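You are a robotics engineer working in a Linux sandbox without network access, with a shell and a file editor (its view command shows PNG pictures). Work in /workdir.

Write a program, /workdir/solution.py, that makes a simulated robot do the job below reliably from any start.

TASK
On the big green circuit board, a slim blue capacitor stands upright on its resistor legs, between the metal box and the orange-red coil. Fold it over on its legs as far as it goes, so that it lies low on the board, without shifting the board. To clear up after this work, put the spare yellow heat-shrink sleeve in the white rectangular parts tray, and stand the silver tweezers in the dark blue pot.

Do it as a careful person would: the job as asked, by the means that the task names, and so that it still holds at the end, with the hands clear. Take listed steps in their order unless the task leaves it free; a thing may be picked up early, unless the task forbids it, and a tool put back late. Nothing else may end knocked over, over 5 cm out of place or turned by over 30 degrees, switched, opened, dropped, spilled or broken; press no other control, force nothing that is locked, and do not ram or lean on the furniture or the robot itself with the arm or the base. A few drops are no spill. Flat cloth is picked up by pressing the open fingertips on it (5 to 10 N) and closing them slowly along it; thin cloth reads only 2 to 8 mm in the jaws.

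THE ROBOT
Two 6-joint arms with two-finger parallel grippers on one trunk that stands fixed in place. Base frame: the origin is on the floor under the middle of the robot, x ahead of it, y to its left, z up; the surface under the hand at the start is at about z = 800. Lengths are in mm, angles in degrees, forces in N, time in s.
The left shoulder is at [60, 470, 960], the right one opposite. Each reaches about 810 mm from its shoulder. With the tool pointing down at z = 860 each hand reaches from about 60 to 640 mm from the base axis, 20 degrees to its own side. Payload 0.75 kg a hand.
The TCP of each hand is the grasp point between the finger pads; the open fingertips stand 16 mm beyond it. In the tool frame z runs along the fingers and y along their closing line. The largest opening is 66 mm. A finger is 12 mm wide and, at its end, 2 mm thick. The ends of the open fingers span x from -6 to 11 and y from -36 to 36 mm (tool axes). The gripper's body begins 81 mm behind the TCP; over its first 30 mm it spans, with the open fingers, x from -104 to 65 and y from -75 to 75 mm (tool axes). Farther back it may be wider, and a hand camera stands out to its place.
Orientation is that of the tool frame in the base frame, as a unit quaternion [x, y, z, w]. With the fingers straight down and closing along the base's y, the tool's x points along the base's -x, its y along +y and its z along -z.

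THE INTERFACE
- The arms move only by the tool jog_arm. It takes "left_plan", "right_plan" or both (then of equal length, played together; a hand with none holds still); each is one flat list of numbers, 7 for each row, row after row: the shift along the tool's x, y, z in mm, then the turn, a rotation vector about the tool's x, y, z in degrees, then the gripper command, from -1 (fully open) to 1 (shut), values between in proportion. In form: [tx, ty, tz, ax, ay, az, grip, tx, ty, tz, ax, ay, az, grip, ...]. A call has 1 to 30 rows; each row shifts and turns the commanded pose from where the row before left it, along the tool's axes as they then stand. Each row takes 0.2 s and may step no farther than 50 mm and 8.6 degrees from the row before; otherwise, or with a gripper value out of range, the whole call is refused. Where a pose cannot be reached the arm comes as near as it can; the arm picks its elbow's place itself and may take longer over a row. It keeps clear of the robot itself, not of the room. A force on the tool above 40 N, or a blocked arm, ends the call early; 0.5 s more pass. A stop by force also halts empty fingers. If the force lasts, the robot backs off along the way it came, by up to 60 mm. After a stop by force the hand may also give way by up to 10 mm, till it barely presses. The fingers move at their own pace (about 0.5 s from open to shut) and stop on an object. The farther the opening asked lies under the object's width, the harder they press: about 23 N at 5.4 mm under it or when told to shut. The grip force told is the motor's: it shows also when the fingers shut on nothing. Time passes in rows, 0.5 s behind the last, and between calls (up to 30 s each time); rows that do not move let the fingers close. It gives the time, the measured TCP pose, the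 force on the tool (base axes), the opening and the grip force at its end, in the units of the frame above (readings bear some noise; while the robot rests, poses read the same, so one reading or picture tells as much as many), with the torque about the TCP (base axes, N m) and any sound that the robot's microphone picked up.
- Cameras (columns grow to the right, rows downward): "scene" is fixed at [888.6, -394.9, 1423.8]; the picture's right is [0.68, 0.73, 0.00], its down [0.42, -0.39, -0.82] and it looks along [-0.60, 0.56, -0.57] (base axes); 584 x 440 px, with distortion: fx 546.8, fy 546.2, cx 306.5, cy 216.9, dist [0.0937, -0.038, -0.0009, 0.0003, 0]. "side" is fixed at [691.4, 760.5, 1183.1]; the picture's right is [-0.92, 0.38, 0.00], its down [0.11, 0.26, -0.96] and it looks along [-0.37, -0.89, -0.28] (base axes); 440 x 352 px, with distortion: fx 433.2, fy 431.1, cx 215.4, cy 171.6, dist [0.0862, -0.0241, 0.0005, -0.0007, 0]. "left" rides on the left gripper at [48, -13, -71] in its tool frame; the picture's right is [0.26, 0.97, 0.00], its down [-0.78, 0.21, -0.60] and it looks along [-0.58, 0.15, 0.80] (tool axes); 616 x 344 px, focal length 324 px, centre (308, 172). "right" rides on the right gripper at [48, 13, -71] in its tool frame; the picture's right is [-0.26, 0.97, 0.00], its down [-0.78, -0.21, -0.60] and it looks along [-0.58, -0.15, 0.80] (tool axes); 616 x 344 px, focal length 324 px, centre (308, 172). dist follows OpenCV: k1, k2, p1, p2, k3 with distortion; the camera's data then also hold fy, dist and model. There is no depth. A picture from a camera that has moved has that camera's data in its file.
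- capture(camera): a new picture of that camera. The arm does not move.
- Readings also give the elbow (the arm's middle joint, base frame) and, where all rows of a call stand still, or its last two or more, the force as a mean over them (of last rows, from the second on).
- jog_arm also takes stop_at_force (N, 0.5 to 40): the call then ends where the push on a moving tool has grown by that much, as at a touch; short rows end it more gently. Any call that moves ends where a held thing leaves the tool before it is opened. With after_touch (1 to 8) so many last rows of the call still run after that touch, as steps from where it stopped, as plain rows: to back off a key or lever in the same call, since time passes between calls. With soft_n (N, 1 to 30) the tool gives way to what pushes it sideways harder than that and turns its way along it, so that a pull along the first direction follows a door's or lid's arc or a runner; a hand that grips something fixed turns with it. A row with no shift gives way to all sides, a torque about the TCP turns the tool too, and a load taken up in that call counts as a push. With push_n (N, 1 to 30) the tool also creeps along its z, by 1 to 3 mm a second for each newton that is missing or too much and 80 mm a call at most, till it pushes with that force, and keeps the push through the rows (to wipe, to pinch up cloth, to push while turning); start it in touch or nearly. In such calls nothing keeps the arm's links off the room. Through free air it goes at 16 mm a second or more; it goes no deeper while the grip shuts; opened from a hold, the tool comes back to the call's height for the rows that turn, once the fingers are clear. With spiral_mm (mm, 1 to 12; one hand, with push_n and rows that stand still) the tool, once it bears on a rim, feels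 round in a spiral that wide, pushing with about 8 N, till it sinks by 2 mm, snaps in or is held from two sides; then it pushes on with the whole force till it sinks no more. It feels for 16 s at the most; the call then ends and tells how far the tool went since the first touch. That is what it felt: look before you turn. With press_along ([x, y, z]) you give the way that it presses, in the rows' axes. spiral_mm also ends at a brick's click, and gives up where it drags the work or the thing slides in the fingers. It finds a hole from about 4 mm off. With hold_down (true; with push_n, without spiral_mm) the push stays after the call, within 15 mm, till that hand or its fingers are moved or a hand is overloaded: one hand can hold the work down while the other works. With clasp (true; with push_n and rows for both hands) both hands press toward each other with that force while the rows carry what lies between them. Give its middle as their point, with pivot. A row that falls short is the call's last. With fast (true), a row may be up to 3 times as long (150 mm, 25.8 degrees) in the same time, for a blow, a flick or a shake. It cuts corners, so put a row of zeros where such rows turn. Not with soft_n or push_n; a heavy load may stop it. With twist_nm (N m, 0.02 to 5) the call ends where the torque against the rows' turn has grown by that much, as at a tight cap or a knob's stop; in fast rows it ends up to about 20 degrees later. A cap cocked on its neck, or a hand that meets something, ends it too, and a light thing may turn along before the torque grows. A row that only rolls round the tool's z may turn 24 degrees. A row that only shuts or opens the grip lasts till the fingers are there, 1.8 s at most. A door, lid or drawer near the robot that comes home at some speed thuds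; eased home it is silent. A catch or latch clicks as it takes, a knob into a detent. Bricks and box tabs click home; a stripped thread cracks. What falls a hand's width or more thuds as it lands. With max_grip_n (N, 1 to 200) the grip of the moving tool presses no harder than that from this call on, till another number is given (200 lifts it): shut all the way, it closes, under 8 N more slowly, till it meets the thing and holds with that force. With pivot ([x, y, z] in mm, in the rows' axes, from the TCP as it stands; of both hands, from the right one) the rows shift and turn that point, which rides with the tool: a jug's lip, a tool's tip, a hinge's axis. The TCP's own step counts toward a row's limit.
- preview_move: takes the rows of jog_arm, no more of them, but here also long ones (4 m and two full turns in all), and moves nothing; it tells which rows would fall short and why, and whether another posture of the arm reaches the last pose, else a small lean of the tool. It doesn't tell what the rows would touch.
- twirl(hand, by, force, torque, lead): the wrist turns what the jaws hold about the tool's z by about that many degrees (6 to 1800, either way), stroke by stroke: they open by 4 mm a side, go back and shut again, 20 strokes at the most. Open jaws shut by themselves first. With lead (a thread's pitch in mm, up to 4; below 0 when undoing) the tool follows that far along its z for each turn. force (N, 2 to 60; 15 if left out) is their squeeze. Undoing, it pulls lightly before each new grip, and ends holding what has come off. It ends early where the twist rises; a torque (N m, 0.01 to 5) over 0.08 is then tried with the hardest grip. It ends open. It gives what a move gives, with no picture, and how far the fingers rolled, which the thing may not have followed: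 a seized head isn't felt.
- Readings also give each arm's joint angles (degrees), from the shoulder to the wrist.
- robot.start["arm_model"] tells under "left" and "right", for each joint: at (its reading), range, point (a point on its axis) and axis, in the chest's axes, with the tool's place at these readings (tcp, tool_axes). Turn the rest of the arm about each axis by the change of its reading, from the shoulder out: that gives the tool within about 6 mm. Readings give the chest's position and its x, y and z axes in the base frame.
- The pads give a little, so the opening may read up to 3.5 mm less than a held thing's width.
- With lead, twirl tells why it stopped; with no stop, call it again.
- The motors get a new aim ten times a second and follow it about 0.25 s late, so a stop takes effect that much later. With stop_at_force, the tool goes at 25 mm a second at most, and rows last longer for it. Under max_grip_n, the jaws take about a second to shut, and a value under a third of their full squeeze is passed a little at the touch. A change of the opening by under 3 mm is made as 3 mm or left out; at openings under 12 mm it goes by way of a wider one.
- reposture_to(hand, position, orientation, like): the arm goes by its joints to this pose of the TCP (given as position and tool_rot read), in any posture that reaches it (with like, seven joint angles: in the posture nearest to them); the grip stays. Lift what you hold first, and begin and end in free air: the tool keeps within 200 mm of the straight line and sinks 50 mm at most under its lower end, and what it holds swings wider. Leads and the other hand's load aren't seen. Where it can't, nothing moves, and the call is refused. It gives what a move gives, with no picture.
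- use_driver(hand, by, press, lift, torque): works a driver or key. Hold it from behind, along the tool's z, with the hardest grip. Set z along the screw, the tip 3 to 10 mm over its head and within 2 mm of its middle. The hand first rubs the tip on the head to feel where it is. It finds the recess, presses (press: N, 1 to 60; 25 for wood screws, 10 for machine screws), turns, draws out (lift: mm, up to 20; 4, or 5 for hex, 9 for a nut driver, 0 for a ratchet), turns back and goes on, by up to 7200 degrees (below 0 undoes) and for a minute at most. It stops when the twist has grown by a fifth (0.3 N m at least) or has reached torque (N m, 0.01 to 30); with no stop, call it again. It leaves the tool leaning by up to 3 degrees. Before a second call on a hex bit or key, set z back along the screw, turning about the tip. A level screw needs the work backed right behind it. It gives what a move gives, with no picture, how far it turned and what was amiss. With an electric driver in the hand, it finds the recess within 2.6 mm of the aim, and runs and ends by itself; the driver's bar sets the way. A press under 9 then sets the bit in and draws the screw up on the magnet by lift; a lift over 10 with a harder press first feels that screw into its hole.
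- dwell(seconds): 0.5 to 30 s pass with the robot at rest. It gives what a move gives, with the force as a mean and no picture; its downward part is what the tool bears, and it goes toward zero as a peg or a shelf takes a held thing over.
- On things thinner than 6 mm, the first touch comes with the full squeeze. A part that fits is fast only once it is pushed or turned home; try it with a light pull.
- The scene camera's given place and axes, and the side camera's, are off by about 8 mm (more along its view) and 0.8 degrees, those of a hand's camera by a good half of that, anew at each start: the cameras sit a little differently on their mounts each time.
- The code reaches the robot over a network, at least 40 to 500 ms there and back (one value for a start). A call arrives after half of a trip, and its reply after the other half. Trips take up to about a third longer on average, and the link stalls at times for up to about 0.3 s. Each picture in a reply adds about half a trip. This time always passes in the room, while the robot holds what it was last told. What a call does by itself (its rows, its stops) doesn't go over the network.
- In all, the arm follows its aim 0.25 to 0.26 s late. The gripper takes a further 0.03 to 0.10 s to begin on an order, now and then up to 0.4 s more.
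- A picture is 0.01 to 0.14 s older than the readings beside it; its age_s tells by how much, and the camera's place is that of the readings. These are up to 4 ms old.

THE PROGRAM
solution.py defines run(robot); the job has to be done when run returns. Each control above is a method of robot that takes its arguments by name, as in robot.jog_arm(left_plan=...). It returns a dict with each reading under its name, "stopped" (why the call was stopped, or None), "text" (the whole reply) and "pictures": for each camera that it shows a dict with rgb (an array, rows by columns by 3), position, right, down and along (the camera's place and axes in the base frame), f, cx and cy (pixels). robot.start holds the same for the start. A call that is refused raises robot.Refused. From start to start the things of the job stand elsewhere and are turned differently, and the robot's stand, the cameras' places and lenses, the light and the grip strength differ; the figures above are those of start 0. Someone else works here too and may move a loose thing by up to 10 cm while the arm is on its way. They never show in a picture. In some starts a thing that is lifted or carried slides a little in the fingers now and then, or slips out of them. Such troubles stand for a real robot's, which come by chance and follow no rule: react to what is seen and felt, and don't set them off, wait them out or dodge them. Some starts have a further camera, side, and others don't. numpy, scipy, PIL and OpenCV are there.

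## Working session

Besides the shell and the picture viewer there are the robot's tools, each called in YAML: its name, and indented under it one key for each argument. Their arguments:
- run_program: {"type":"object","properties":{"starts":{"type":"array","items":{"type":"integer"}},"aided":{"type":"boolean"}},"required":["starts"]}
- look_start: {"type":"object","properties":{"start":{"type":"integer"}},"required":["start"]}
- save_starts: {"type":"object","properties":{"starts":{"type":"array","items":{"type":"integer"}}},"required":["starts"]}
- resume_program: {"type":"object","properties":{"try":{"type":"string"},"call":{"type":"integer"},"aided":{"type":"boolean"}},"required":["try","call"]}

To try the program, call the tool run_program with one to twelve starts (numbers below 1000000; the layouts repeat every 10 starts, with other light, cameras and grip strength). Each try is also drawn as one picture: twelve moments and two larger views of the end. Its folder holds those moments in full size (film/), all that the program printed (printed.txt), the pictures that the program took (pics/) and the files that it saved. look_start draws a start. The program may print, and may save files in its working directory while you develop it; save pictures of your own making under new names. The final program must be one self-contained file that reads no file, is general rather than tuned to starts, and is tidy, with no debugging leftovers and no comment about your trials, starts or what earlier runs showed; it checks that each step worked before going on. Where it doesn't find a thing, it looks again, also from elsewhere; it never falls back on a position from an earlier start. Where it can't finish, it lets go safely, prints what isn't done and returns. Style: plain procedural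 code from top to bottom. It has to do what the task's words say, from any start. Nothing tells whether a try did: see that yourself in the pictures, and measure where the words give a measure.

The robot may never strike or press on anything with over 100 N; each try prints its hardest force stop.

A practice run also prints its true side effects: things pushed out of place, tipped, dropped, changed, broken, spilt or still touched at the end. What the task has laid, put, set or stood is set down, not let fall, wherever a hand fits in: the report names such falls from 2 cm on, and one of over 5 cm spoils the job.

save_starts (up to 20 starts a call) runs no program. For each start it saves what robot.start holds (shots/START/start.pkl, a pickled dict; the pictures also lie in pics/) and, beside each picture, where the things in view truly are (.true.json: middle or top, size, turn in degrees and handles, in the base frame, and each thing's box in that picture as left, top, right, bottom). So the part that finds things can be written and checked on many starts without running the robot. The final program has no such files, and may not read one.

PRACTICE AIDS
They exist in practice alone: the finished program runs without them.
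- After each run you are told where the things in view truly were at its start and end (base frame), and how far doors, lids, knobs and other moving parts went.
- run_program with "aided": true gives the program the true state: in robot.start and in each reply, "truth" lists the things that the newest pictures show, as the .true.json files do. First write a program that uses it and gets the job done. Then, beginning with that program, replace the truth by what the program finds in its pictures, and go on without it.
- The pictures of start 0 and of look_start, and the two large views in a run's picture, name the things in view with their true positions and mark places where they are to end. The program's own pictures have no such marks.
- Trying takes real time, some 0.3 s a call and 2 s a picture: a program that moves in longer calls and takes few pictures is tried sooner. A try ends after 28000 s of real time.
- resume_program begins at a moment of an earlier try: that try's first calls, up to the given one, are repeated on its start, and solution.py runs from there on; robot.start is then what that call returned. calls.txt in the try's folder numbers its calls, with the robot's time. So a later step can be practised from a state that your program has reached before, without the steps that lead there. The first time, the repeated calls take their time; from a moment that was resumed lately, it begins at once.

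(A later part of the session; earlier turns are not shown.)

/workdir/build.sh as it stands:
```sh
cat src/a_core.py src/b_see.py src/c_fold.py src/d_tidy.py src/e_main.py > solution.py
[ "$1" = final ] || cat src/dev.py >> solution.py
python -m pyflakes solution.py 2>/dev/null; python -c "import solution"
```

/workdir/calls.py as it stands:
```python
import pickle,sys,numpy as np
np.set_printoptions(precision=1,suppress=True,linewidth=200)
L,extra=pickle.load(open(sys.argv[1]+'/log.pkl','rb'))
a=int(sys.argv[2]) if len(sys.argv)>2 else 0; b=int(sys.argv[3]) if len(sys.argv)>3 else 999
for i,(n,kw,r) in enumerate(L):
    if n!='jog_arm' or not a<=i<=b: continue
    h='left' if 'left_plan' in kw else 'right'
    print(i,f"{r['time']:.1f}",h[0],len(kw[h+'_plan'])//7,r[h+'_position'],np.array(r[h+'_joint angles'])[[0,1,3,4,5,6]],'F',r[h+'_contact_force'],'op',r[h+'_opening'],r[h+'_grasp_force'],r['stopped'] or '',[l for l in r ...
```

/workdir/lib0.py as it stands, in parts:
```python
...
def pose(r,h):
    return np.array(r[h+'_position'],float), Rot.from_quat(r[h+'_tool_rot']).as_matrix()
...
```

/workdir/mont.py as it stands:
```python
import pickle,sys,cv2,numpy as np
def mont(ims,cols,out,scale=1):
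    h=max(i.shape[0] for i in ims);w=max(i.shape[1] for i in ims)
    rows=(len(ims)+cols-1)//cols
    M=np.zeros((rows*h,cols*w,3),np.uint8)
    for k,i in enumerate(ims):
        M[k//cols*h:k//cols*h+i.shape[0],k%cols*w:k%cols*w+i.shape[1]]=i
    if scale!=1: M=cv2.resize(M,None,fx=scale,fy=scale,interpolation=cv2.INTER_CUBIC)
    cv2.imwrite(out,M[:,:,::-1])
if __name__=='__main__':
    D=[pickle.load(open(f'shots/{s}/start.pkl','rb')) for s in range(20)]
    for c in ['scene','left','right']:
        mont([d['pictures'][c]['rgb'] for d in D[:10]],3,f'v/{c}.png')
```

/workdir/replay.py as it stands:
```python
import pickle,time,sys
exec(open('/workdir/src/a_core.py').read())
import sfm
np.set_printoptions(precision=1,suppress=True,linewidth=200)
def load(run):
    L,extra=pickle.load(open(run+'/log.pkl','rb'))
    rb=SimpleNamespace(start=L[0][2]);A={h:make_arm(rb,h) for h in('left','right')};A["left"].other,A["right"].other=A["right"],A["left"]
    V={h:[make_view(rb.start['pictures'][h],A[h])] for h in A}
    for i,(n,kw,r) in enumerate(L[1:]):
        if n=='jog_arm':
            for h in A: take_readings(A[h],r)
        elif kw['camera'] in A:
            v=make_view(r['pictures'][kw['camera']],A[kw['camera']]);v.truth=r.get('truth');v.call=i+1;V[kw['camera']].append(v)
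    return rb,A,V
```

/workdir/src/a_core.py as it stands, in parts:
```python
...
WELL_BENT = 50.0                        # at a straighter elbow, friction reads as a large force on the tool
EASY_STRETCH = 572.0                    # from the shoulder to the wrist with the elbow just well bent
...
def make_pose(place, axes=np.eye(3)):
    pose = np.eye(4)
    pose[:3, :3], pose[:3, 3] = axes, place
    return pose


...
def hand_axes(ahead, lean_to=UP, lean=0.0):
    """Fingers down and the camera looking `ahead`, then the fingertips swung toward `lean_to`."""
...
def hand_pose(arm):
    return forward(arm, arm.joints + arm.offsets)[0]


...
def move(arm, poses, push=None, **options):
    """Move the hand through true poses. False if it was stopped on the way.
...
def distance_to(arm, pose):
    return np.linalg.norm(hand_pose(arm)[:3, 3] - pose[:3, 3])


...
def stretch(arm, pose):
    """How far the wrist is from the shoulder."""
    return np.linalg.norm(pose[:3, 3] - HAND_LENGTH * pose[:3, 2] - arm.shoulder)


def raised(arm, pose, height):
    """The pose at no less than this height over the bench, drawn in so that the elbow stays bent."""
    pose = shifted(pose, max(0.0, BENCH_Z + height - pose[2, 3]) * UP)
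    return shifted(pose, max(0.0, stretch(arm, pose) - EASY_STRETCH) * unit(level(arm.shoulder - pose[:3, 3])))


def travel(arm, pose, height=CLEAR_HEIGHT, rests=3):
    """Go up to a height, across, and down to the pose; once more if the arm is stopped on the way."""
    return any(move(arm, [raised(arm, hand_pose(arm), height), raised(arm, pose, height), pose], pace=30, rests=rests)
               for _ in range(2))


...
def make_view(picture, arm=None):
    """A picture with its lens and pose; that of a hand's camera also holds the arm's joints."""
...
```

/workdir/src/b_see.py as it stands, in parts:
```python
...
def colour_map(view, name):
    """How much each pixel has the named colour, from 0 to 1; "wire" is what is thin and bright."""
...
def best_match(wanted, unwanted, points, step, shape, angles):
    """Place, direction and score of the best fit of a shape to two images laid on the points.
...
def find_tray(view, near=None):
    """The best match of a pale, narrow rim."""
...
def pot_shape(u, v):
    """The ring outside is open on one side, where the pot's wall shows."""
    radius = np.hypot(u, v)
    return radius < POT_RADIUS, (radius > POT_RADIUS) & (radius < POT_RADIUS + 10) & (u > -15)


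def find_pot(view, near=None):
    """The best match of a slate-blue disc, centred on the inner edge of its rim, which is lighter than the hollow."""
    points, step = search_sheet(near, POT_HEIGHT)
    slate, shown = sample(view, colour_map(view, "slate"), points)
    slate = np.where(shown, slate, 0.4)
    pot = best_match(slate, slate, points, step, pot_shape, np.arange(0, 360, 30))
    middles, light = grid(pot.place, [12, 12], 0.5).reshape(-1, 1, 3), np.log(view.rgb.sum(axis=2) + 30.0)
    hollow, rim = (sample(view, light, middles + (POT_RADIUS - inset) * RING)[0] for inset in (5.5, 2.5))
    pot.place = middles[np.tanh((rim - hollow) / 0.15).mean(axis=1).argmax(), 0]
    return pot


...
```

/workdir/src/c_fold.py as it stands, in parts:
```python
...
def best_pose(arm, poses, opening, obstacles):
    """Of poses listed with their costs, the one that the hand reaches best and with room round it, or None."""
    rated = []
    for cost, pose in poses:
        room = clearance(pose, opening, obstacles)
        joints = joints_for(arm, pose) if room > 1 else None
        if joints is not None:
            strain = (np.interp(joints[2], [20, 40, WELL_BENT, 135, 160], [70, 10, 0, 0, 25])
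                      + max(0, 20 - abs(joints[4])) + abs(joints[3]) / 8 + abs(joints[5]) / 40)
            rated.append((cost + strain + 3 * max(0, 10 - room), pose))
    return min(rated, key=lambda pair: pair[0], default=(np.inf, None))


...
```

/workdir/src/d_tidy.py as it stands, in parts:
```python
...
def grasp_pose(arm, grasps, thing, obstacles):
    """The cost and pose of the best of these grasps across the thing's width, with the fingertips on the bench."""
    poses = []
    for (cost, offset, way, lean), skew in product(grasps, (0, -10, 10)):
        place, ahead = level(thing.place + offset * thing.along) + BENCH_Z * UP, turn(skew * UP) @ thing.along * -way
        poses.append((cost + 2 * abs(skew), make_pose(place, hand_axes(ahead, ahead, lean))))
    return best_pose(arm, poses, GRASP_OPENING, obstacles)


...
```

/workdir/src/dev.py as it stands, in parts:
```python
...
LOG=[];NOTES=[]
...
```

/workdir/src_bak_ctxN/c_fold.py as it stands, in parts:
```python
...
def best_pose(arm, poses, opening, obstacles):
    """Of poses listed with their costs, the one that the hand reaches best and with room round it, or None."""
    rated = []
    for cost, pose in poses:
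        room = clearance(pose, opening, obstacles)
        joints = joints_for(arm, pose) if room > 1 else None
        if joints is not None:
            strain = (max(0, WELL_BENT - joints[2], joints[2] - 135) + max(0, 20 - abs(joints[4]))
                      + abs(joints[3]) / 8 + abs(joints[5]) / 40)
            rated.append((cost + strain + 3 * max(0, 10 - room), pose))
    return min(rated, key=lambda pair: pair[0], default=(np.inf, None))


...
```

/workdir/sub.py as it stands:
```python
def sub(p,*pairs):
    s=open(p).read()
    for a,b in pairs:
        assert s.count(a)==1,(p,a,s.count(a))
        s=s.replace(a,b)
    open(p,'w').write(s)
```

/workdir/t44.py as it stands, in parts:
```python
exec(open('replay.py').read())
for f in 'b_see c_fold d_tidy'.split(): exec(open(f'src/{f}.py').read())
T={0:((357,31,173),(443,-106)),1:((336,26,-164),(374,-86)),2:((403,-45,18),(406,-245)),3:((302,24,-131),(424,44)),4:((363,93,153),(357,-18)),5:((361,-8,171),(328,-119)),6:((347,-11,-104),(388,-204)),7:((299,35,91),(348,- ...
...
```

run_program:
  starts: [10,12,13,19,21]
  aided: true

```text
start 10: the program ran to its end; ended at 308 s after 137 calls; force stops 0; side effects: none; picture: runs/036_start10/film.png
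truly, at the start (base frame, mm): upright blue capacitor middle [663.0, 161.0, 824.0], turned to -0.0 degrees (shut 0.0, open 68.0); wide heat-shrink sleeve middle [410.0, 270.0, 803.0], turned -90.0 degrees; white parts tray top [380.0, 150.0, 803.0], turned -90.0 degrees; curved tweezers middle [357.0, 31.0, 801.0], turned 173.0 degrees; tool pot middle [443.0, -106.0, 840.0], turned 17.0 degrees; tweezers leaf middle [357.0, 31.0, 805.0], turned to 5.0 degrees (shut 5.0, open 0.0); cement resistor middle [362.0, 150.0, 806.0], turned -96.0 degrees; cement resistor middle [386.0, 150.0, 806.0], turned -82.0 degrees; one-amp ceramic fuse middle [416.0, 166.0, 806.0], turned -90.0 degrees; white parts tray middle [380.0, 150.0, 807.0], turned -90.0 degrees; two-amp ceramic fuse middle [410.0, 136.0, 806.0], turned -70.0 degrees; thin heat-shrink sleeve middle [516.0, -32.0, 803.0], turned -125.0 degrees; fine heat-shrink sleeve middle [510.0, -2.0, 803.0], turned -15.0 degrees; wide heat-shrink sleeve middle [534.0, -72.0, 805.0], turned -80.0 degrees; thin heat-shrink sleeve middle [538.0, -2.0, 803.0], turned -70.0 degrees; solid-core audio wire middle [581.0, -122.0, 803.0], turned -90.0 degrees
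truly, at the end (base frame, mm): upright blue capacitor middle [680.0, 161.0, 813.0], turned to 68.0 degrees (shut 0.0, open 68.0); wide heat-shrink sleeve middle [348.0, 167.0, 806.0], turned 162.0 degrees; white parts tray top [380.0, 150.0, 803.0], turned -90.0 degrees; curved tweezers middle [456.0, -131.0, 861.0], turned -63.0 degrees; tool pot middle [443.0, -106.0, 840.0], turned 17.0 degrees; flux brush middle [559.0, 395.0, 807.0], turned -28.0 degrees; iron cord middle [599.0, -400.0, 806.0]; block battery middle [593.0, -565.0, 808.0], turned 105.0 degrees; one-amp ceramic fuse middle [416.0, 166.0, 806.0], turned -90.0 degrees; cement resistor middle [362.0, 150.0, 806.0], turned -96.0 degrees; cement resistor middle [386.0, 150.0, 806.0], turned -82.0 degrees; white parts tray middle [380.0, 150.0, 807.0], turned -90.0 degrees; solvent dish middle [650.0, 435.0, 815.0], turned -90.0 degrees; red test lead middle [547.0, -688.0, 806.0]; test cartridge middle [546.0, -240.0, 809.0], turned -90.0 degrees; tweezers leaf middle [454.0, -128.0, 863.0], turned to 5.0 degrees (shut 5.0, open 0.0)
truly, parts that move: upright blue capacitor turns from 0 (shut) to 68 (open) degrees: -0 at the start, -0 to 68 on the way, 68 at the end; tweezers leaf turns from 5 (shut) to 0 (open) degrees: 5 at the start, 4.9 to 5 on the way, 5 at the end; phase trimmer wheel turns from -130 (shut) to 130 (open) degrees: -0 at the start, -0 to -0 on the way, -0 at the end; hue trimmer wheel turns from -130 (shut) to 130 (open) degrees: -0 at the start, -0 to -0 on the way, -0 at the end; channel switch slides from 0 (shut) to 5 (open) mm: 0 at the start, 0 to 0 on the way, 0 at the end; board power switch slides from 0 (shut) to 6 (open) mm: 0 at the start, 0 to 0 on the way, 0 at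 the end; reset button slides from 0 (shut) to 2 (open) mm: -0 at the start, -0 to -0 on the way, -0 at the end
40 rest True [1.4 0.4 2.4]
47 behind True [ 1.7 -0.5  5.2]
49 end [-2.1 -2.2 -1.4]
60 angle 66.5 (68.0, [663.0, 157.0])
Done: fold the capacitor over
85 down 0.8 [-2.4  1.5 16.7]
87 picked True 6.2 ('z 801.0', array([1. , 0.1]), 0)
94 down 0.3 [-1.8  2.8  8.7]
100 hidden tray 0.43
Done: put the sleeve in the tray
105 hidden tray 0.43
123 down 2.2 [-9.  18.8 11.5]
125 picked True 8.4 ('z 802.2', array([-11.6,   1.4]), 24)
137 in pot True [456.0, -131.0, 861.0]
Done: stand the tweezers in the pot

start 12: the program ran to its end; ended at 676 s after 270 calls; force stops 8, the hardest at 40 N; side effects: none; picture: runs/036_start12/film.png
truly, at the start (base frame, mm): upright blue capacitor middle [663.0, 111.0, 824.0], turned to -0.0 degrees (shut 0.0, open 68.0); wide heat-shrink sleeve middle [410.0, 220.0, 803.0], turned -90.0 degrees; white parts tray top [380.0, 100.0, 803.0], turned -90.0 degrees; curved tweezers middle [403.0, -45.0, 801.0], turned 18.0 degrees; tool pot middle [406.0, -245.0, 840.0], turned -177.0 degrees; tweezers leaf middle [404.0, -45.0, 805.0], turned to 5.0 degrees (shut 5.0, open 0.0); cement resistor middle [362.0, 100.0, 806.0], turned -96.0 degrees; cement resistor middle [386.0, 100.0, 806.0], turned -82.0 degrees; white parts tray middle [380.0, 100.0, 807.0], turned -90.0 degrees; one-amp ceramic fuse middle [416.0, 116.0, 806.0], turned -90.0 degrees; two-amp ceramic fuse middle [410.0, 86.0, 806.0], turned -70.0 degrees; wide heat-shrink sleeve middle [534.0, -122.0, 805.0], turned -80.0 degrees; thin heat-shrink sleeve middle [538.0, -52.0, 803.0], turned -70.0 degrees; processor chip middle [599.0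, -42.0, 811.0], turned -90.0 degrees; solid-core audio wire middle [580.0, -172.0, 803.0], turned -90.0 degrees; board power switch middle [612.0, -94.0, 816.0], slid to 0.0 (shut 0.0, open 6.0)
truly, at the end (base frame, mm): upright blue capacitor middle [680.0, 110.0, 813.0], turned to 68.0 degrees (shut 0.0, open 68.0); wide heat-shrink sleeve middle [349.0, 109.0, 806.0], turned 173.0 degrees; white parts tray top [380.0, 100.0, 803.0], turned -90.0 degrees; curved tweezers middle [411.0, -241.0, 849.0], turned 54.0 degrees; tool pot middle [406.0, -245.0, 840.0], turned -177.0 degrees; tweezers leaf middle [415.0, -243.0, 849.0], turned to 5.0 degrees (shut 5.0, open 0.0); iron cord middle [599.0, -450.0, 806.0]; test cartridge middle [546.0, -291.0, 809.0], turned -90.0 degrees; block battery middle [593.0, -616.0, 808.0], turned 105.0 degrees; flux brush middle [559.0, 345.0, 807.0], turned -28.0 degrees; red test lead middle [546.0, -738.0, 806.0]; wand cable middle [648.0, 539.0, 807.0]; solvent dish middle [650.0, 385.0, 815.0], turned -90.0 degrees; soldering iron middle [722.0, -470.0, 840.0], turned -90.0 degrees; block battery middle [668.0, -585.0, 808.0], turned 80.0 degrees; video upgrade board middle [618.0, -251.0, 804.0], turned -90.0 degrees
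truly, parts that move: upright blue capacitor turns from 0 (shut) to 68 (open) degrees: -0 at the start, -0 to 68 on the way, 68 at the end; tweezers leaf turns from 5 (shut) to 0 (open) degrees: 5 at the start, 4.8 to 5 on the way, 5 at the end; board power switch slides from 0 (shut) to 6 (open) mm: 0 at the start, 0 to 0.1 on the way, 0.1 at the end; phase trimmer wheel turns from -130 (shut) to 130 (open) degrees: -0 at the start, -0 to -0 on the way, -0 at the end; hue trimmer wheel turns from -130 (shut) to 130 (open) degrees: -0 at the start, -0 to -0 on the way, -0 at the end; channel switch slides from 0 (shut) to 5 (open) mm: 0 at the start, 0 to 0.1 on the way, 0.1 at the end; reset button slides from 0 (shut) to 2 (open) mm: -0 at the start, -0 to -0 on the way, -0 at the end
40 rest True [0.1 1.2 4.6]
48 behind True [ 2.  -0.2  6. ]
50 end [-5.1 -3.5 -3.9]
62 angle 68.5 (68.0, [663.0, 106.0])
Done: fold the capacitor over
87 down 0.6 [-10.1   9.7  11.9]
89 picked True 6.2 ('z 800.6', array([-2. ,  1.7]), 0)
96 down -1.0 [ 2.3 -3.5  9. ]
Done: put the sleeve in the tray
116 unfinished the left hand is badly placed for the tweezers and the pot
138 down 2.0 [21.1 25.8 10.4]
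140 STOP right stopped in row 6 (right hand): the force on the tool passed its limit 
140 picked True 8.5 ('z 802.1', array([9.9, 3.1]), 12)
141 STOP right stopped in row 4 (right hand): the force on the tool passed its limit 
142 STOP right stopped in row 4 (right hand): the force on the tool passed its limit 
143 STOP right stopped in row 4 (right hand): the force on the tool passed its limit 
144 STOP right stopped in row 4 (right hand): the force on the tool passed its limit 
145 STOP right stopped in row 4 (right hand): the force on the tool passed its limit 
148 in pot False [426.0, -29.0, 805.0]
150 in pot False [426.0, -29.0, 805.0]
152 in pot False [426.0, -29.0, 805.0]
162 handier namespace(place=array([407., -28., 802.]), along=array([-0.6,  0.8,  0. ]), length=121.0, width=10.0)
172 STOP right stopped in row 5 (right hand): the force on the tool passed its limit 
177 down 1.2 [6.2 8.  7.1]
179 STOP right stopped in row 4 (right hand): the force on the tool passed its limit 
179 picked True 8.2 ('z 801.3', array([10.6,  3.7]), 1)
188 down -0.4 [14.6 17.2 11.9]
201 moved [array([ 431., -125.,  880.]), array([363., 105., 814.])]
201 picked False 65.7 None
213 moved [array([ 430.5, -125.5,  880. ]), array([363., 105., 814.])]
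213 picked False 65.7 None
225 moved [array([ 431., -126.,  880.]), array([363., 105., 814.])]
225 picked False 65.7 None
237 moved [array([ 432., -122.,  880.]), array([363., 105., 814.])]
237 picked False 65.7 None
257 down 3.1 [-8.5 -9.7  9.2]
259 picked True 8.7 ('z 803.0', array([ 8. , -8.1]), 24)
270 in pot True [411.0, -241.0, 849.0]
Done: stand the tweezers in the pot

start 13: the program ran to its end; ended at 288 s after 136 calls; force stops 0; side effects: none; picture: runs/036_start13/film.png
truly, at the start (base frame, mm): upright blue capacitor middle [663.0, 161.0, 824.0], turned to -0.0 degrees (shut 0.0, open 68.0); wide heat-shrink sleeve middle [410.0, 270.0, 803.0], turned -90.0 degrees; white parts tray top [380.0, 150.0, 803.0], turned -90.0 degrees; curved tweezers middle [302.0, 24.0, 801.0], turned -131.0 degrees; tool pot middle [424.0, 44.0, 840.0], turned 168.0 degrees; tweezers leaf middle [302.0, 24.0, 805.0], turned to 5.0 degrees (shut 5.0, open 0.0); cement resistor middle [362.0, 150.0, 806.0], turned -96.0 degrees; cement resistor middle [386.0, 150.0, 806.0], turned -82.0 degrees; white parts tray middle [380.0, 150.0, 807.0], turned -90.0 degrees; two-amp ceramic fuse middle [410.0, 136.0, 806.0], turned -70.0 degrees; one-amp ceramic fuse middle [416.0, 166.0, 806.0], turned -90.0 degrees; thin heat-shrink sleeve middle [516.0, -32.0, 803.0], turned -125.0 degrees; wide heat-shrink sleeve middle [534.0, -72.0, 805.0], turned -80.0 degrees; thin heat-shrink sleeve middle [538.0, -2.0, 803.0], turned -70.0 degrees; processor chip middle [600.0, 8.0, 811.0], turned -90.0 degrees; solid-core audio wire middle [581.0, -122.0, 803.0], turned -90.0 degrees
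truly, at the end (base frame, mm): upright blue capacitor middle [680.0, 161.0, 813.0], turned to 68.0 degrees (shut 0.0, open 68.0); wide heat-shrink sleeve middle [345.0, 164.0, 806.0], turned 164.0 degrees; white parts tray top [378.0, 150.0, 803.0], turned -90.0 degrees; curved tweezers middle [428.0, 39.0, 848.0], turned -67.0 degrees; tool pot middle [424.0, 44.0, 840.0], turned 168.0 degrees; flux brush middle [559.0, 395.0, 807.0], turned -28.0 degrees; block battery middle [593.0, -565.0, 808.0], turned 105.0 degrees; iron cord middle [599.0, -400.0, 806.0]; red test lead middle [547.0, -688.0, 806.0]; one-amp ceramic fuse middle [414.0, 166.0, 805.0], turned -90.0 degrees; cement resistor middle [361.0, 150.0, 806.0], turned -96.0 degrees; test cartridge middle [546.0, -240.0, 809.0], turned -90.0 degrees; cement resistor middle [385.0, 150.0, 806.0], turned -82.0 degrees; white parts tray middle [378.0, 150.0, 807.0], turned -90.0 degrees; solvent dish middle [650.0, 435.0, 815.0], turned -90.0 degrees; black test lead middle [579.0, -700.0, 809.0]
truly, parts that move: upright blue capacitor turns from 0 (shut) to 68 (open) degrees: -0 at the start, -0 to 68 on the way, 68 at the end; tweezers leaf turns from 5 (shut) to 0 (open) degrees: 5 at the start, 5 to 5 on the way, 5 at the end; phase trimmer wheel turns from -130 (shut) to 130 (open) degrees: -0 at the start, -0 to -0 on the way, -0 at the end; hue trimmer wheel turns from -130 (shut) to 130 (open) degrees: -0 at the start, -0 to -0 on the way, -0 at the end; channel switch slides from 0 (shut) to 5 (open) mm: 0 at the start, 0 to 0.1 on the way, 0.1 at the end; board power switch slides from 0 (shut) to 6 (open) mm: 0 at the start, 0 to 0 on the way, 0 at the end; reset button slides from 0 (shut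) to 2 (open) mm: -0 at the start, -0 to -0 on the way, -0 at the end
40 rest True [ 0.7 -0.8  3.7]
47 behind True [-0.6  1.1 -1.3]
49 end [-5.6 -2.5 -3.1]
60 angle 66.5 (68.0, [663.0, 157.0])
Done: fold the capacitor over
66 hidden tray 0.38
85 down 0.0 [-9.8  6.5 10.5]
87 picked True 6.4 ('z 800.1', array([-0.8, -1.4]), 0)
94 down -1.7 [ 0.7 -1.8 10.6]
100 hidden tray 0.38
Done: put the sleeve in the tray
105 hidden tray 0.38
123 down 3.2 [ 0.  -5.5 11.6]
125 picked True 8.1 ('z 803.2', array([-7.9, -8.5]), 24)
136 in pot True [428.0, 39.0, 848.0]
Done: stand the tweezers in the pot

start 19: the program ran to its end; ended at 315 s after 139 calls; force stops 0; side effects: none; picture: runs/036_start19/film.png
truly, at the start (base frame, mm): upright blue capacitor middle [663.0, 161.0, 824.0], turned to -0.0 degrees (shut 0.0, open 68.0); wide heat-shrink sleeve middle [410.0, 270.0, 803.0], turned -90.0 degrees; white parts tray top [380.0, 150.0, 803.0], turned -90.0 degrees; curved tweezers middle [471.0, 101.0, 801.0], turned -95.0 degrees; tool pot middle [434.0, -123.0, 840.0], turned 92.0 degrees; cement resistor middle [362.0, 150.0, 806.0], turned -96.0 degrees; cement resistor middle [386.0, 150.0, 806.0], turned -82.0 degrees; white parts tray middle [380.0, 150.0, 807.0], turned -90.0 degrees; one-amp ceramic fuse middle [416.0, 166.0, 806.0], turned -90.0 degrees; two-amp ceramic fuse middle [410.0, 136.0, 806.0], turned -70.0 degrees; tweezers leaf middle [471.0, 101.0, 805.0], turned to 5.0 degrees (shut 5.0, open 0.0); thin heat-shrink sleeve middle [516.0, -32.0, 803.0], turned -125.0 degrees; fine heat-shrink sleeve middle [510.0, -2.0, 803.0], turned -15.0 degrees; wide heat-shrink sleeve middle [534.0, -72.0, 805.0], turned -80.0 degrees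; video chip middle [609.0, 172.0, 811.0], turned -90.0 degrees; thin heat-shrink sleeve middle [538.0, -2.0, 803.0], turned -70.0 degrees
truly, at the end (base frame, mm): upright blue capacitor middle [679.0, 160.0, 813.0], turned to 68.0 degrees (shut 0.0, open 68.0); wide heat-shrink sleeve middle [346.0, 167.0, 806.0], turned 162.0 degrees; white parts tray top [378.0, 151.0, 803.0], turned -90.0 degrees; curved tweezers middle [440.0, -127.0, 848.0], turned -69.0 degrees; tool pot middle [434.0, -123.0, 840.0], turned 92.0 degrees; flux brush middle [559.0, 395.0, 807.0], turned -28.0 degrees; iron cord middle [599.0, -400.0, 806.0]; block battery middle [593.0, -566.0, 808.0], turned 105.0 degrees; red test lead middle [546.0, -688.0, 806.0]; cement resistor middle [363.0, 150.0, 806.0], turned -96.0 degrees; cement resistor middle [385.0, 150.0, 806.0], turned -81.0 degrees; white parts tray middle [378.0, 151.0, 807.0], turned -90.0 degrees; test cartridge middle [546.0, -240.0, 809.0], turned -90.0 degrees; solvent dish middle [650.0, 435.0, 815.0], turned -90.0 degrees; tweezers leaf middle [436.0, -128.0, 849.0], turned to 5.0 degrees (shut 5.0, open 0.0); black test lead middle [579.0, -700.0, 809.0]
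truly, parts that move: upright blue capacitor turns from 0 (shut) to 68 (open) degrees: -0 at the start, -0 to 68 on the way, 68 at the end; tweezers leaf turns from 5 (shut) to 0 (open) degrees: 5 at the start, 4.4 to 5 on the way, 5 at the end; phase trimmer wheel turns from -130 (shut) to 130 (open) degrees: -0 at the start, -0 to -0 on the way, 0 at the end; hue trimmer wheel turns from -130 (shut) to 130 (open) degrees: -0 at the start, -0 to -0 on the way, 0 at the end; channel switch slides from 0 (shut) to 5 (open) mm: 0 at the start, 0 to 0 on the way, 0 at the end; board power switch slides from 0 (shut) to 6 (open) mm: 0 at the start, 0 to 0 on the way, 0 at the end; reset button slides from 0 (shut) to 2 (open) mm: -0 at the start, -0 to -0 on the way, -0 at the end
40 rest True [-1.6  0.4  1.1]
47 behind True [-0.2  1.3 -2. ]
49 end [-6.5 -3.  -5. ]
60 angle 67.5 (68.0, [662.0, 156.0])
Done: fold the capacitor over
86 down -0.0 [ 0.6 -1.2 16.8]
88 picked True 6.4 ('z 800.0', array([-0.1,  0.5]), 0)
96 down -1.6 [-4.1  2.   9.8]
Done: put the sleeve in the tray
126 down 1.5 [ 6.1 -8.1 10.7]
128 picked True 8.4 ('z 801.6', array([-0.7, -9.8]), 12)
139 in pot True [440.0, -127.0, 848.0]
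Done: stand the tweezers in the pot

start 21: the program ran to its end; ended at 297 s after 137 calls; force stops 0; side effects: none; picture: runs/036_start21/film.png
truly, at the start (base frame, mm): upright blue capacitor middle [663.0, 161.0, 824.0], turned to -0.0 degrees (shut 0.0, open 68.0); wide heat-shrink sleeve middle [410.0, 270.0, 803.0], turned -90.0 degrees; white parts tray top [380.0, 150.0, 803.0], turned -90.0 degrees; curved tweezers middle [336.0, 26.0, 801.0], turned -164.0 degrees; tool pot middle [374.0, -86.0, 840.0], turned -68.0 degrees; tweezers leaf middle [335.0, 26.0, 805.0], turned to 5.0 degrees (shut 5.0, open 0.0); cement resistor middle [362.0, 150.0, 806.0], turned -96.0 degrees; cement resistor middle [386.0, 150.0, 806.0], turned -82.0 degrees; white parts tray middle [380.0, 150.0, 807.0], turned -90.0 degrees; two-amp ceramic fuse middle [410.0, 136.0, 806.0], turned -70.0 degrees; fine heat-shrink sleeve middle [510.0, -2.0, 803.0], turned -15.0 degrees; wide heat-shrink sleeve middle [534.0, -72.0, 805.0], turned -80.0 degrees; one-amp ceramic fuse middle [416.0, 166.0, 806.0], turned -90.0 degrees; thin heat-shrink sleeve middle [538.0, -2.0, 803.0], turned -70.0 degrees; solid-core audio wire middle [581.0, -122.0, 803.0], turned -90.0 degrees; processor chip middle [600.0, 8.0, 811.0], turned -90.0 degrees
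truly, at the end (base frame, mm): upright blue capacitor middle [680.0, 161.0, 813.0], turned to 68.0 degrees (shut 0.0, open 68.0); wide heat-shrink sleeve middle [348.0, 165.0, 806.0], turned 162.0 degrees; white parts tray top [381.0, 149.0, 803.0], turned -90.0 degrees; curved tweezers middle [378.0, -91.0, 848.0], turned -72.0 degrees; tool pot middle [374.0, -86.0, 840.0], turned -68.0 degrees; flux brush middle [559.0, 395.0, 807.0], turned -28.0 degrees; iron cord middle [599.0, -400.0, 806.0]; block battery middle [593.0, -565.0, 808.0], turned 105.0 degrees; one-amp ceramic fuse middle [417.0, 165.0, 806.0], turned -90.0 degrees; cement resistor middle [363.0, 150.0, 806.0], turned -96.0 degrees; cement resistor middle [387.0, 149.0, 806.0], turned -82.0 degrees; white parts tray middle [381.0, 149.0, 807.0], turned -90.0 degrees; red test lead middle [547.0, -688.0, 806.0]; test cartridge middle [546.0, -240.0, 809.0], turned -90.0 degrees; solvent dish middle [650.0, 435.0, 815.0], turned -90.0 degrees; two-amp ceramic fuse middle [411.0, 135.0, 806.0], turned -70.0 degrees
truly, parts that move: upright blue capacitor turns from 0 (shut) to 68 (open) degrees: -0 at the start, -0 to 68 on the way, 68 at the end; tweezers leaf turns from 5 (shut) to 0 (open) degrees: 5 at the start, 4.4 to 5 on the way, 5 at the end; phase trimmer wheel turns from -130 (shut) to 130 (open) degrees: -0 at the start, -0 to -0 on the way, 0 at the end; hue trimmer wheel turns from -130 (shut) to 130 (open) degrees: -0 at the start, -0 to -0 on the way, 0 at the end; channel switch slides from 0 (shut) to 5 (open) mm: 0 at the start, 0 to 0 on the way, 0 at the end; board power switch slides from 0 (shut) to 6 (open) mm: 0 at the start, 0 to 0 on the way, 0 at the end; reset button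 slides from 0 (shut) to 2 (open) mm: -0 at the start, -0 to -0 on the way, -0 at the end
40 rest True [-0.   1.   3.6]
47 behind True [0.9 0.3 1.3]
49 end [-5.9 -2.8 -4.1]
60 angle 67.5 (68.0, [662.0, 157.0])
Done: fold the capacitor over
85 down -0.3 [-0.5  1.6 11.6]
87 picked True 6.5 ('z 799.8', array([-0.1, -2.5]), 0)
94 down -0.5 [ 0.8 -0.2  9. ]
Done: put the sleeve in the tray
123 down 3.5 [-2.1 -1.7 13.8]
125 picked True 8.3 ('z 803.6', array([-9.6, -5.2]), 24)
137 in pot True [378.0, -91.0, 848.0]
Done: stand the tweezers in the pot
```

```bash
cd /workdir && python calls.py runs/036_start12 132 146 | cut -c1-220; python calls.py runs/036_start12 170 180 | cut -c1-220; cat lastpics.py; python lastpics.py runs/036_start12 190 201 scene
```

```text
132 332.1 r 5 [416.9, -31.9, 820.1] [49.3 62.7 32.5  4.4 92.8 30. ] F [-22.8, -27.3, 0.2] op 23.3 0.1  
133 333.9 r 5 [422.0, -24.8, 835.6] [49.4 62.3 30.2  4.4 93.1 29.9] F [-11.7, -14.6, -5.4] op 23.3 0.0  
134 336.0 r 6 [418.3, -26.3, 819.3] [49.4 63.1 31.9  4.8 91.8 30.3] F [0.4, 0.6, 2.6] op 23.3 0.1  
135 337.8 r 5 [417.6, -29.2, 813.5] [49.4 62.9 33.4  4.6 90.9 29.9] F [23.8, 27.3, 6.8] op 23.3 0.0  
136 339.4 r 3 [417.6, -29.2, 813.4] [49.4 62.7 33.8  4.6 90.6 29.8] F [22.4, 25.1, 9.8] op 23.1 0.2  
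137 340.8 r 3 [417.6, -29.2, 813.4] [49.4 62.6 33.9  4.6 90.5 29.8] F [21.1, 25.8, 10.4] op 23.1 0.0  
138 342.4 r 3 [417.4, -29.6, 813.5] [49.4 62.5 34.2  4.4 90.4 29.8] F [-19.7, -23.0, 2.1] op 8.5 24.4  
139 344.4 r 26 [425.4, -21.2, 847.4] [49.4 59.5 33.3  4.2 90.1 29.6] F [7.5, 7.5, 5.0] op 8.5 24.2 stopped in row 6 (right hand): the force on the tool passed its limit at 40 N (the readings are from after the stop); the
140 346.1 r 23 [427.2, -19.7, 869.3] [49.4 57.3 33.3  4.1 90.5 30. ] F [2.4, 2.1, 4.3] op 8.5 24.3 stopped in row 4 (right hand): the force on the tool passed its limit at 40 N (the readings are from after the stop); the
141 347.7 r 22 [427.1, -19.6, 887.9] [49.4 54.9 34.6  4.  90.2 30. ] F [-20.7, -26.3, -4.0] op 8.5 24.1 stopped in row 4 (right hand): the force on the tool passed its limit at 40 N (the readings are from after the stop)
142 349.3 r 21 [428.2, -18.9, 903.0] [49.4 53.6 34.1  3.9 90.7 30. ] F [-22.1, -25.4, -5.4] op 8.5 23.8 stopped in row 4 (right hand): the force on the tool passed its limit at 40 N (the readings are from after the stop)
143 351.0 r 30 [430.7, -15.8, 940.2] [49.5 50.  33.9  3.9 90.4 30. ] F [-14.8, -17.5, -3.5] op 8.5 24.4 stopped in row 4 (right hand): the force on the tool passed its limit at 40 N (the readings are from after the stop)
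144 352.7 r 30 [433.1, -13.5, 971.1] [49.5 46.4 35.2  3.7 88.5 30.1] F [-12.4, -13.9, -3.3] op 8.5 23.9 stopped in row 4 (right hand): the force on the tool passed its limit at 40 N (the readings are from after the stop)
145 354.5 r 3 [432.7, -13.6, 966.9] [49.5 46.9 35.   3.7 88.8 30. ] F [-13.5, -17.7, -7.0] op 66.0 0.1  ['stops so far: 6, the hardest at 40 N']
146 360.6 r 26 [277.5, -277.9, 1054.6] [ 42.5 -14.4 106.6  -1.5  85.7   7. ] F [10.5, 10.8, 6.5] op 66.0 0.2  ['stops so far: 6, the hardest at 40 N']
170 429.3 r 5 [442.9, -9.3, 822.9] [50.7 61.2 34.6 -1.4 81.7 26.1] F [20.4, 24.4, -3.8] op 22.8 0.1  ['stops so far: 6, the hardest at 40 N']
171 431.1 r 5 [444.7, -8.2, 831.3] [50.7 60.  35.3 -1.6 81.1 26.1] F [-20.5, -25.1, -1.1] op 22.8 0.2 stopped in row 5 (right hand): the force on the tool passed its limit at 40 N (the readings are from after the stop); 
172 433.1 r 6 [444.9, -6.9, 823.9] [50.8 60.3 36.2 -1.5 79.5 26.2] F [6.4, 8.0, 5.7] op 22.8 0.2  ['stops so far: 7, the hardest at 40 N']
173 435.1 r 5 [444.0, -7.9, 819.7] [50.8 61.  35.6 -1.5 80.1 26.2] F [-20.0, -24.1, -0.3] op 22.8 0.0  ['stops so far: 7, the hardest at 40 N']
174 436.9 r 5 [445.5, -7.2, 817.3] [50.8 61.2 35.6 -1.8 79.5 26.2] F [6.8, 6.7, 4.9] op 22.8 0.1  ['stops so far: 7, the hardest at 40 N']
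175 438.8 r 5 [445.8, -6.7, 816.2] [50.8 61.2 35.9 -1.8 79.  26.2] F [19.1, 23.4, 9.7] op 23.0 0.5  ['stops so far: 7, the hardest at 40 N']
176 440.4 r 4 [445.7, -6.8, 816.3] [50.8 60.8 36.7 -1.8 78.4 26.2] F [6.2, 8.0, 7.1] op 22.9 0.5  ['stops so far: 7, the hardest at 40 N']
177 442.0 r 3 [446.7, -8.5, 816.4] [50.7 60.7 36.8 -1.9 78.5 26.2] F [-0.4, -1.6, 5.5] op 8.2 24.4  ['stops so far: 7, the hardest at 40 N']
178 443.7 r 25 [450.4, -4.7, 833.7] [50.7 58.6 37.8 -2.2 77.3 26.3] F [1.7, 1.8, 2.6] op 8.2 23.6 stopped in row 4 (right hand): the force on the tool passed its limit at 40 N (the readings are from after the stop); the 
179 450.5 r 30 [425.6, -34.0, 864.5] [ 50.9  47.7  52.8  -2.7  76.1 102. ] F [1.6, 2.3, 5.9] op 8.2 23.5  ['stops so far: 8, the hardest at 40 N']
180 452.2 r 4 [427.0, -32.1, 841.8] [ 51.   49.4  53.8  -2.7  73.1 102.2] F [4.1, 5.8, 5.9] op 8.2 23.8  ['stops so far: 8, the hardest at 40 N']
import pickle,sys,cv2
from mont import mont
L,_=pickle.load(open(sys.argv[1]+'/log.pkl','rb'));a,b=int(sys.argv[2]),int(sys.argv[3]);cams=sys.argv[4].split(',') if len(sys.argv)>4 else None
ims=[]
for i,(n,kw,r) in enumerate(L):
    if n=='capture' and a<=i<=b and (not cams or kw['camera'] in cams):
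        im=r['pictures'][kw['camera']]['rgb'].copy();cv2.putText(im,str(i),(5,20),0,0.6,(255,0,0),2);ims.append(im)
mont(ims,min(3,len(ims)),'v/a.png')
```

View /workdir/v/a.png

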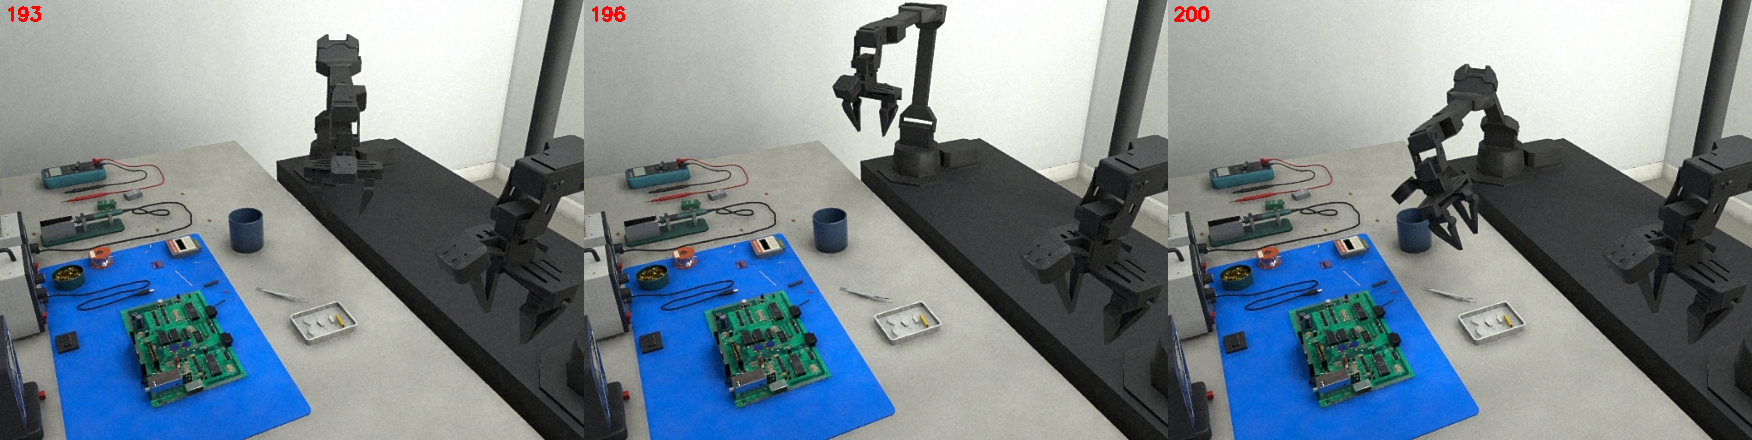

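```bash
cd /workdir && cat > t55.py <<'EOF'
exec(open('replay.py').read())
for f in 'b_see c_fold d_tidy'.split(): exec(open(f'src/{f}.py').read())
from mont import mont
L,N=pickle.load(open('runs/036_start12/log.pkl','rb'))
for n in N:
    if 186<n[0]<215: print(n)
ims=[]
for i in (193,196,200):
    v=make_view(L[i][2]['pictures']['scene'])
    m=find_pot(v,np.array([406,-245,880.]));t=find_tray(v,np.array([380,100,814.]))
    print(i,m.place,m.score,t.place,t.score)
    ims.append(np.uint8(255*colour_map(v,'slate'))[...,None].repeat(3,2))
mont(ims,3,'v/a.png')
EOF
python t55.py
```

```text
(188, 'down', np.float64(-0.4), array([14.6, 17.2, 11.9]))
(193, 'r', 'tray', array([363., 105.]), np.float32(0.7629039))
(196, 'r', 'pot', array([ 391. , -241.5]), np.float32(0.9452883))
(199, 'r', 'tweezers', array([398.3, -19.3]), np.float32(0.61562276))
(201, 'moved', [array([ 431., -125.,  880.]), array([363., 105., 814.])])
(201, 'picked', False, 65.7, None)
(203, 'r', 'tray', array([363., 105.]), np.float32(0.7597674))
(208, 'r', 'pot', array([ 391. , -241.5]), np.float32(0.9432776))
(211, 'r', 'tweezers', array([398.3, -19.3]), np.float32(0.66644835))
(213, 'moved', [array([ 430.5, -125.5,  880. ]), array([363., 105., 814.])])
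(213, 'picked', False, 65.7, None)
193 [ 410.  -226.5  880. ] 0.9270162 [382. 110. 814.] 0.6312191
196 [ 410.5 -227.   880. ] 0.9281194 [382. 110. 814.] 0.6200365
200 [ 411.5 -228.   880. ] 0.78378296 [382. 110. 814.] 0.62381566
```

View /workdir/v/a.png

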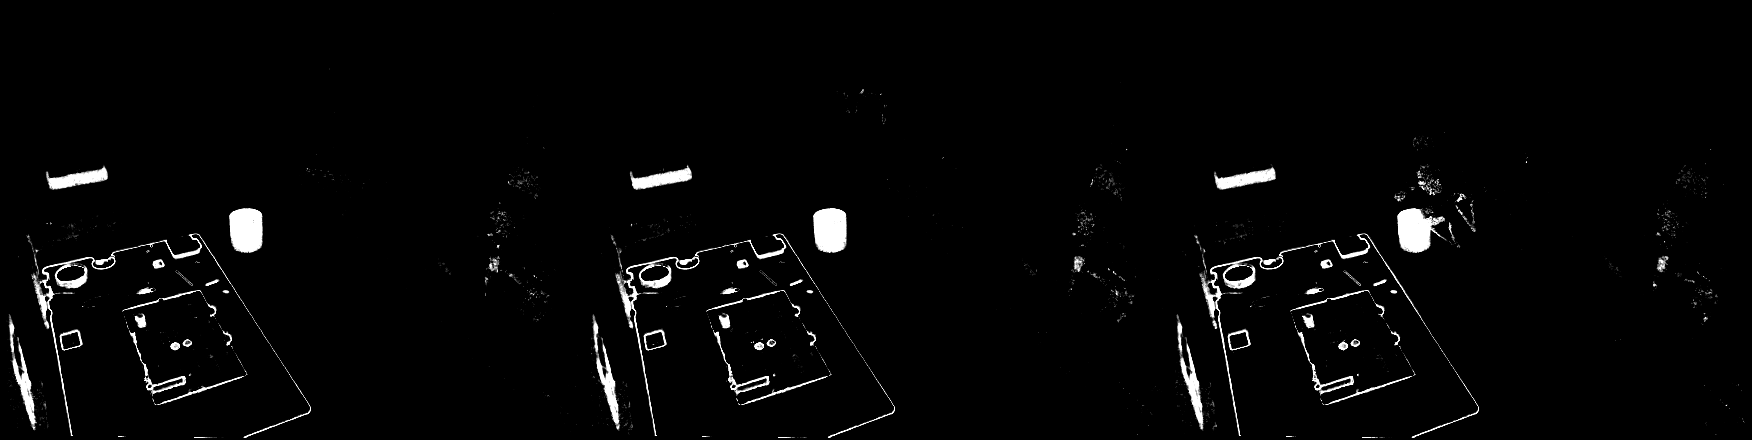

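```bash
cd /workdir && cat > edit5.py <<'EOF'
from sub import sub
sub('src/c_fold.py',
('''            strain = (np.interp(joints[2], [20, 40, WELL_BENT, 135, 160], [70, 10, 0, 0, 25])
                      + max(0, 20 - abs(joints[4])) + abs(joints[3]) / 8 + abs(joints[5]) / 40)''',
'''            strain = (max(0, WELL_BENT - joints[2], joints[2] - 135) + max(0, 20 - abs(joints[4]))
                      + abs(joints[3]) / 8 + abs(joints[5]) / 40)'''))
sub('src/d_tidy.py',
('''        poses.append((cost + 2 * abs(skew), make_pose(place, hand_axes(ahead, ahead, lean))))''',
'''        pose = make_pose(place, hand_axes(ahead, ahead, lean))
        poses.append((cost + 2 * abs(skew) + 3 * max(0.0, stretch(arm, pose) - EASY_STRETCH - 5), pose))'''))
sub('src/b_see.py',
('''    pot = best_match(slate, slate, points, step, pot_shape, np.arange(0, 360, 30))
''','''    x, y, _ = points.mean(axis=(0, 1)) - view.pose[:3, 3]
    pot = best_match(slate, slate, points, step, pot_shape, np.degrees(np.arctan2(y, x)) + np.arange(-60, 61, 30))
'''),
('''"""The ring outside is open on one side, where the pot's wall shows."""''','''"""The ring outside is open toward the camera, where the pot's wall shows."""'''))
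sub('src/a_core.py',
('''    """Go up to a height, across, and down to the pose; once more if the arm is stopped on the way."""
    return any(move(arm, [raised(arm, hand_pose(arm), height), raised(arm, pose, height), pose], pace=30, rests=rests)
               for _ in range(2))
''','''    """Go up to a height, across, and down to the pose. Friction can stop the arm: go on while it gets anywhere."""
    for attempt in range(6):
        begin = hand_pose(arm)
        if move(arm, [raised(arm, begin, height), raised(arm, pose, height), pose], pace=30, rests=rests):
            return True
        if attempt > 0 and distance_to(arm, begin) < 12:
            break
    return False
'''))
sub('src/dev.py',
('''job=run
''','''_sip=stand_in_pot
def stand_in_pot(arm,grasp,tweezers,pot):
    keep=lambda o:{k:v for k,v in vars(o).items() if k not in ('robot','other','view','kind','first_view')}
    pickle.dump((len(LOG)-1,keep(arm),keep(arm.other),grasp,keep(tweezers),keep(pot)),open('state.pkl','wb'))
    return _sip(arm,grasp,tweezers,pot)
job=run
'''))
EOF
python edit5.py; python t44.py | grep -E '^[2679]'; sh build.sh; python t55.py | tail -3; cat > t56.py <<'EOF'
exec(open('replay.py').read())
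for f in 'b_see c_fold d_tidy'.split(): exec(open(f'src/{f}.py').read())
import glob,json
for d in sorted(glob.glob('shots/*'),key=lambda s:int(s.split('/')[1])):
    st=pickle.load(open(d+'/start.pkl','rb'));out=[]
    for cam in ('scene','side'):
        if cam not in st['pictures']: continue
        T=json.load(open(glob.glob(d+'/pics/*%s.true.json'%cam)[0]))
        T=T if isinstance(T,list) else T.get('things',T)
        p=[t for t in T if t['name']=='tool pot']
        m=find_pot(make_view(st['pictures'][cam]))
        out.append('%s %.2f %s'%(cam[:2],m.score,(m.place-p[0]['centre'])[:2].round() if p else 'n/a'))
    print(d[6:],*out,end=' | ')
EOF
python t56.py
```

```text
2 left no grasp
2 r 74 38 at -24 lean 0 [50  0 76 32] [111   0  44   0] [148   0 -45   0] [143   0 -38   0] [153   0 -45   0] 0.3s tilt 66 gap 8 room 64 9
6 l 100 48 at -24 lean 0 [ 43   0  79 -43] [44  0 66  0] [ 59   0 -10   0] [43  0 10  0] [ 69   0 -14   0] 0.4s tilt 66 gap 8 room 26 9
6 r 19 13 at -11 lean 24 [ 96  18  30 144] [112   0  41   0] [135   0  -3   0] [136   0 -18   0] [137   0   1   0] 0.9s tilt 54 gap 2 room 19 5
7 left inf no stand
7 right no grasp
9 l 76 39 at -24 lean 0 [ 50   0  76 -51] [45  0 65  0] [ 78   0 -19   0] [ 73   0 -21   0] [ 86   0 -22   0] 0.5s tilt 78 gap 8 room 20 3
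9 right no grasp
193 [ 410.  -226.5  880. ] 0.92695796 [382. 110. 814.] 0.6312191
196 [ 410.5 -227.   880. ] 0.9280712 [382. 110. 814.] 0.6200365
200 [ 411.5 -228.   880. ] 0.78430927 [382. 110. 814.] 0.62381566
0 sc 0.96 [-18.  12.] si 0.91 [-2. 14.] | 1 sc 0.95 [  1. -16.] si 0.92 [-2. 18.] | 2 sc 0.93 [-4. -0.] si 0.93 [-8. 12.] | 3 sc 0.85 [ 18. -22.] si 0.92 [ 11. -13.] | 4 sc 0.95 [9. 4.] si 0.91 [-10.  40.] | 5 sc 0.94 [-8. -4.] si 0.91 [12.  0.] | 6 sc 0.96 [10.  0.] si 0.91 [ 8. 24.] | 7 sc 0.94 [-16.   4.] si 0.92 [ 10. -10.] | 8 sc 0.96 [-8. -2.] si 0.89 [-2.  6.] | 9 sc 0.97 [9. 7.] si 0.94 [4. 4.] | 10 sc 0.96 [-2.  8.] si 0.92 [ 4. 10.] | 11 sc 0.93 [22.  4.] si 0.92 [-2.  5.] | 12 sc 0.93 [ 4. 18.] si 0.92 [3. 0.] | 13 sc 0.95 [-19.  -3.] si 0.92 [-10.   6.] | 14 sc 0.95 [-0.  2.] si 0.91 [ 4. -6.] | 15 sc 0.96 [12. -2.] si 0.86 [16. 19.] | 16 sc 0.96 [  5. -14.] si 0.91 [ 7. 26.] | 17 sc 0.95 [-12.  -6.] si 0.84 [3. 4.] | 18 sc 0.96 [-6. -0.] si 0.90 [  2. -23.] | 19 sc 0.96 [2. 2.] si 0.88 [ 2. 34.] | 
```

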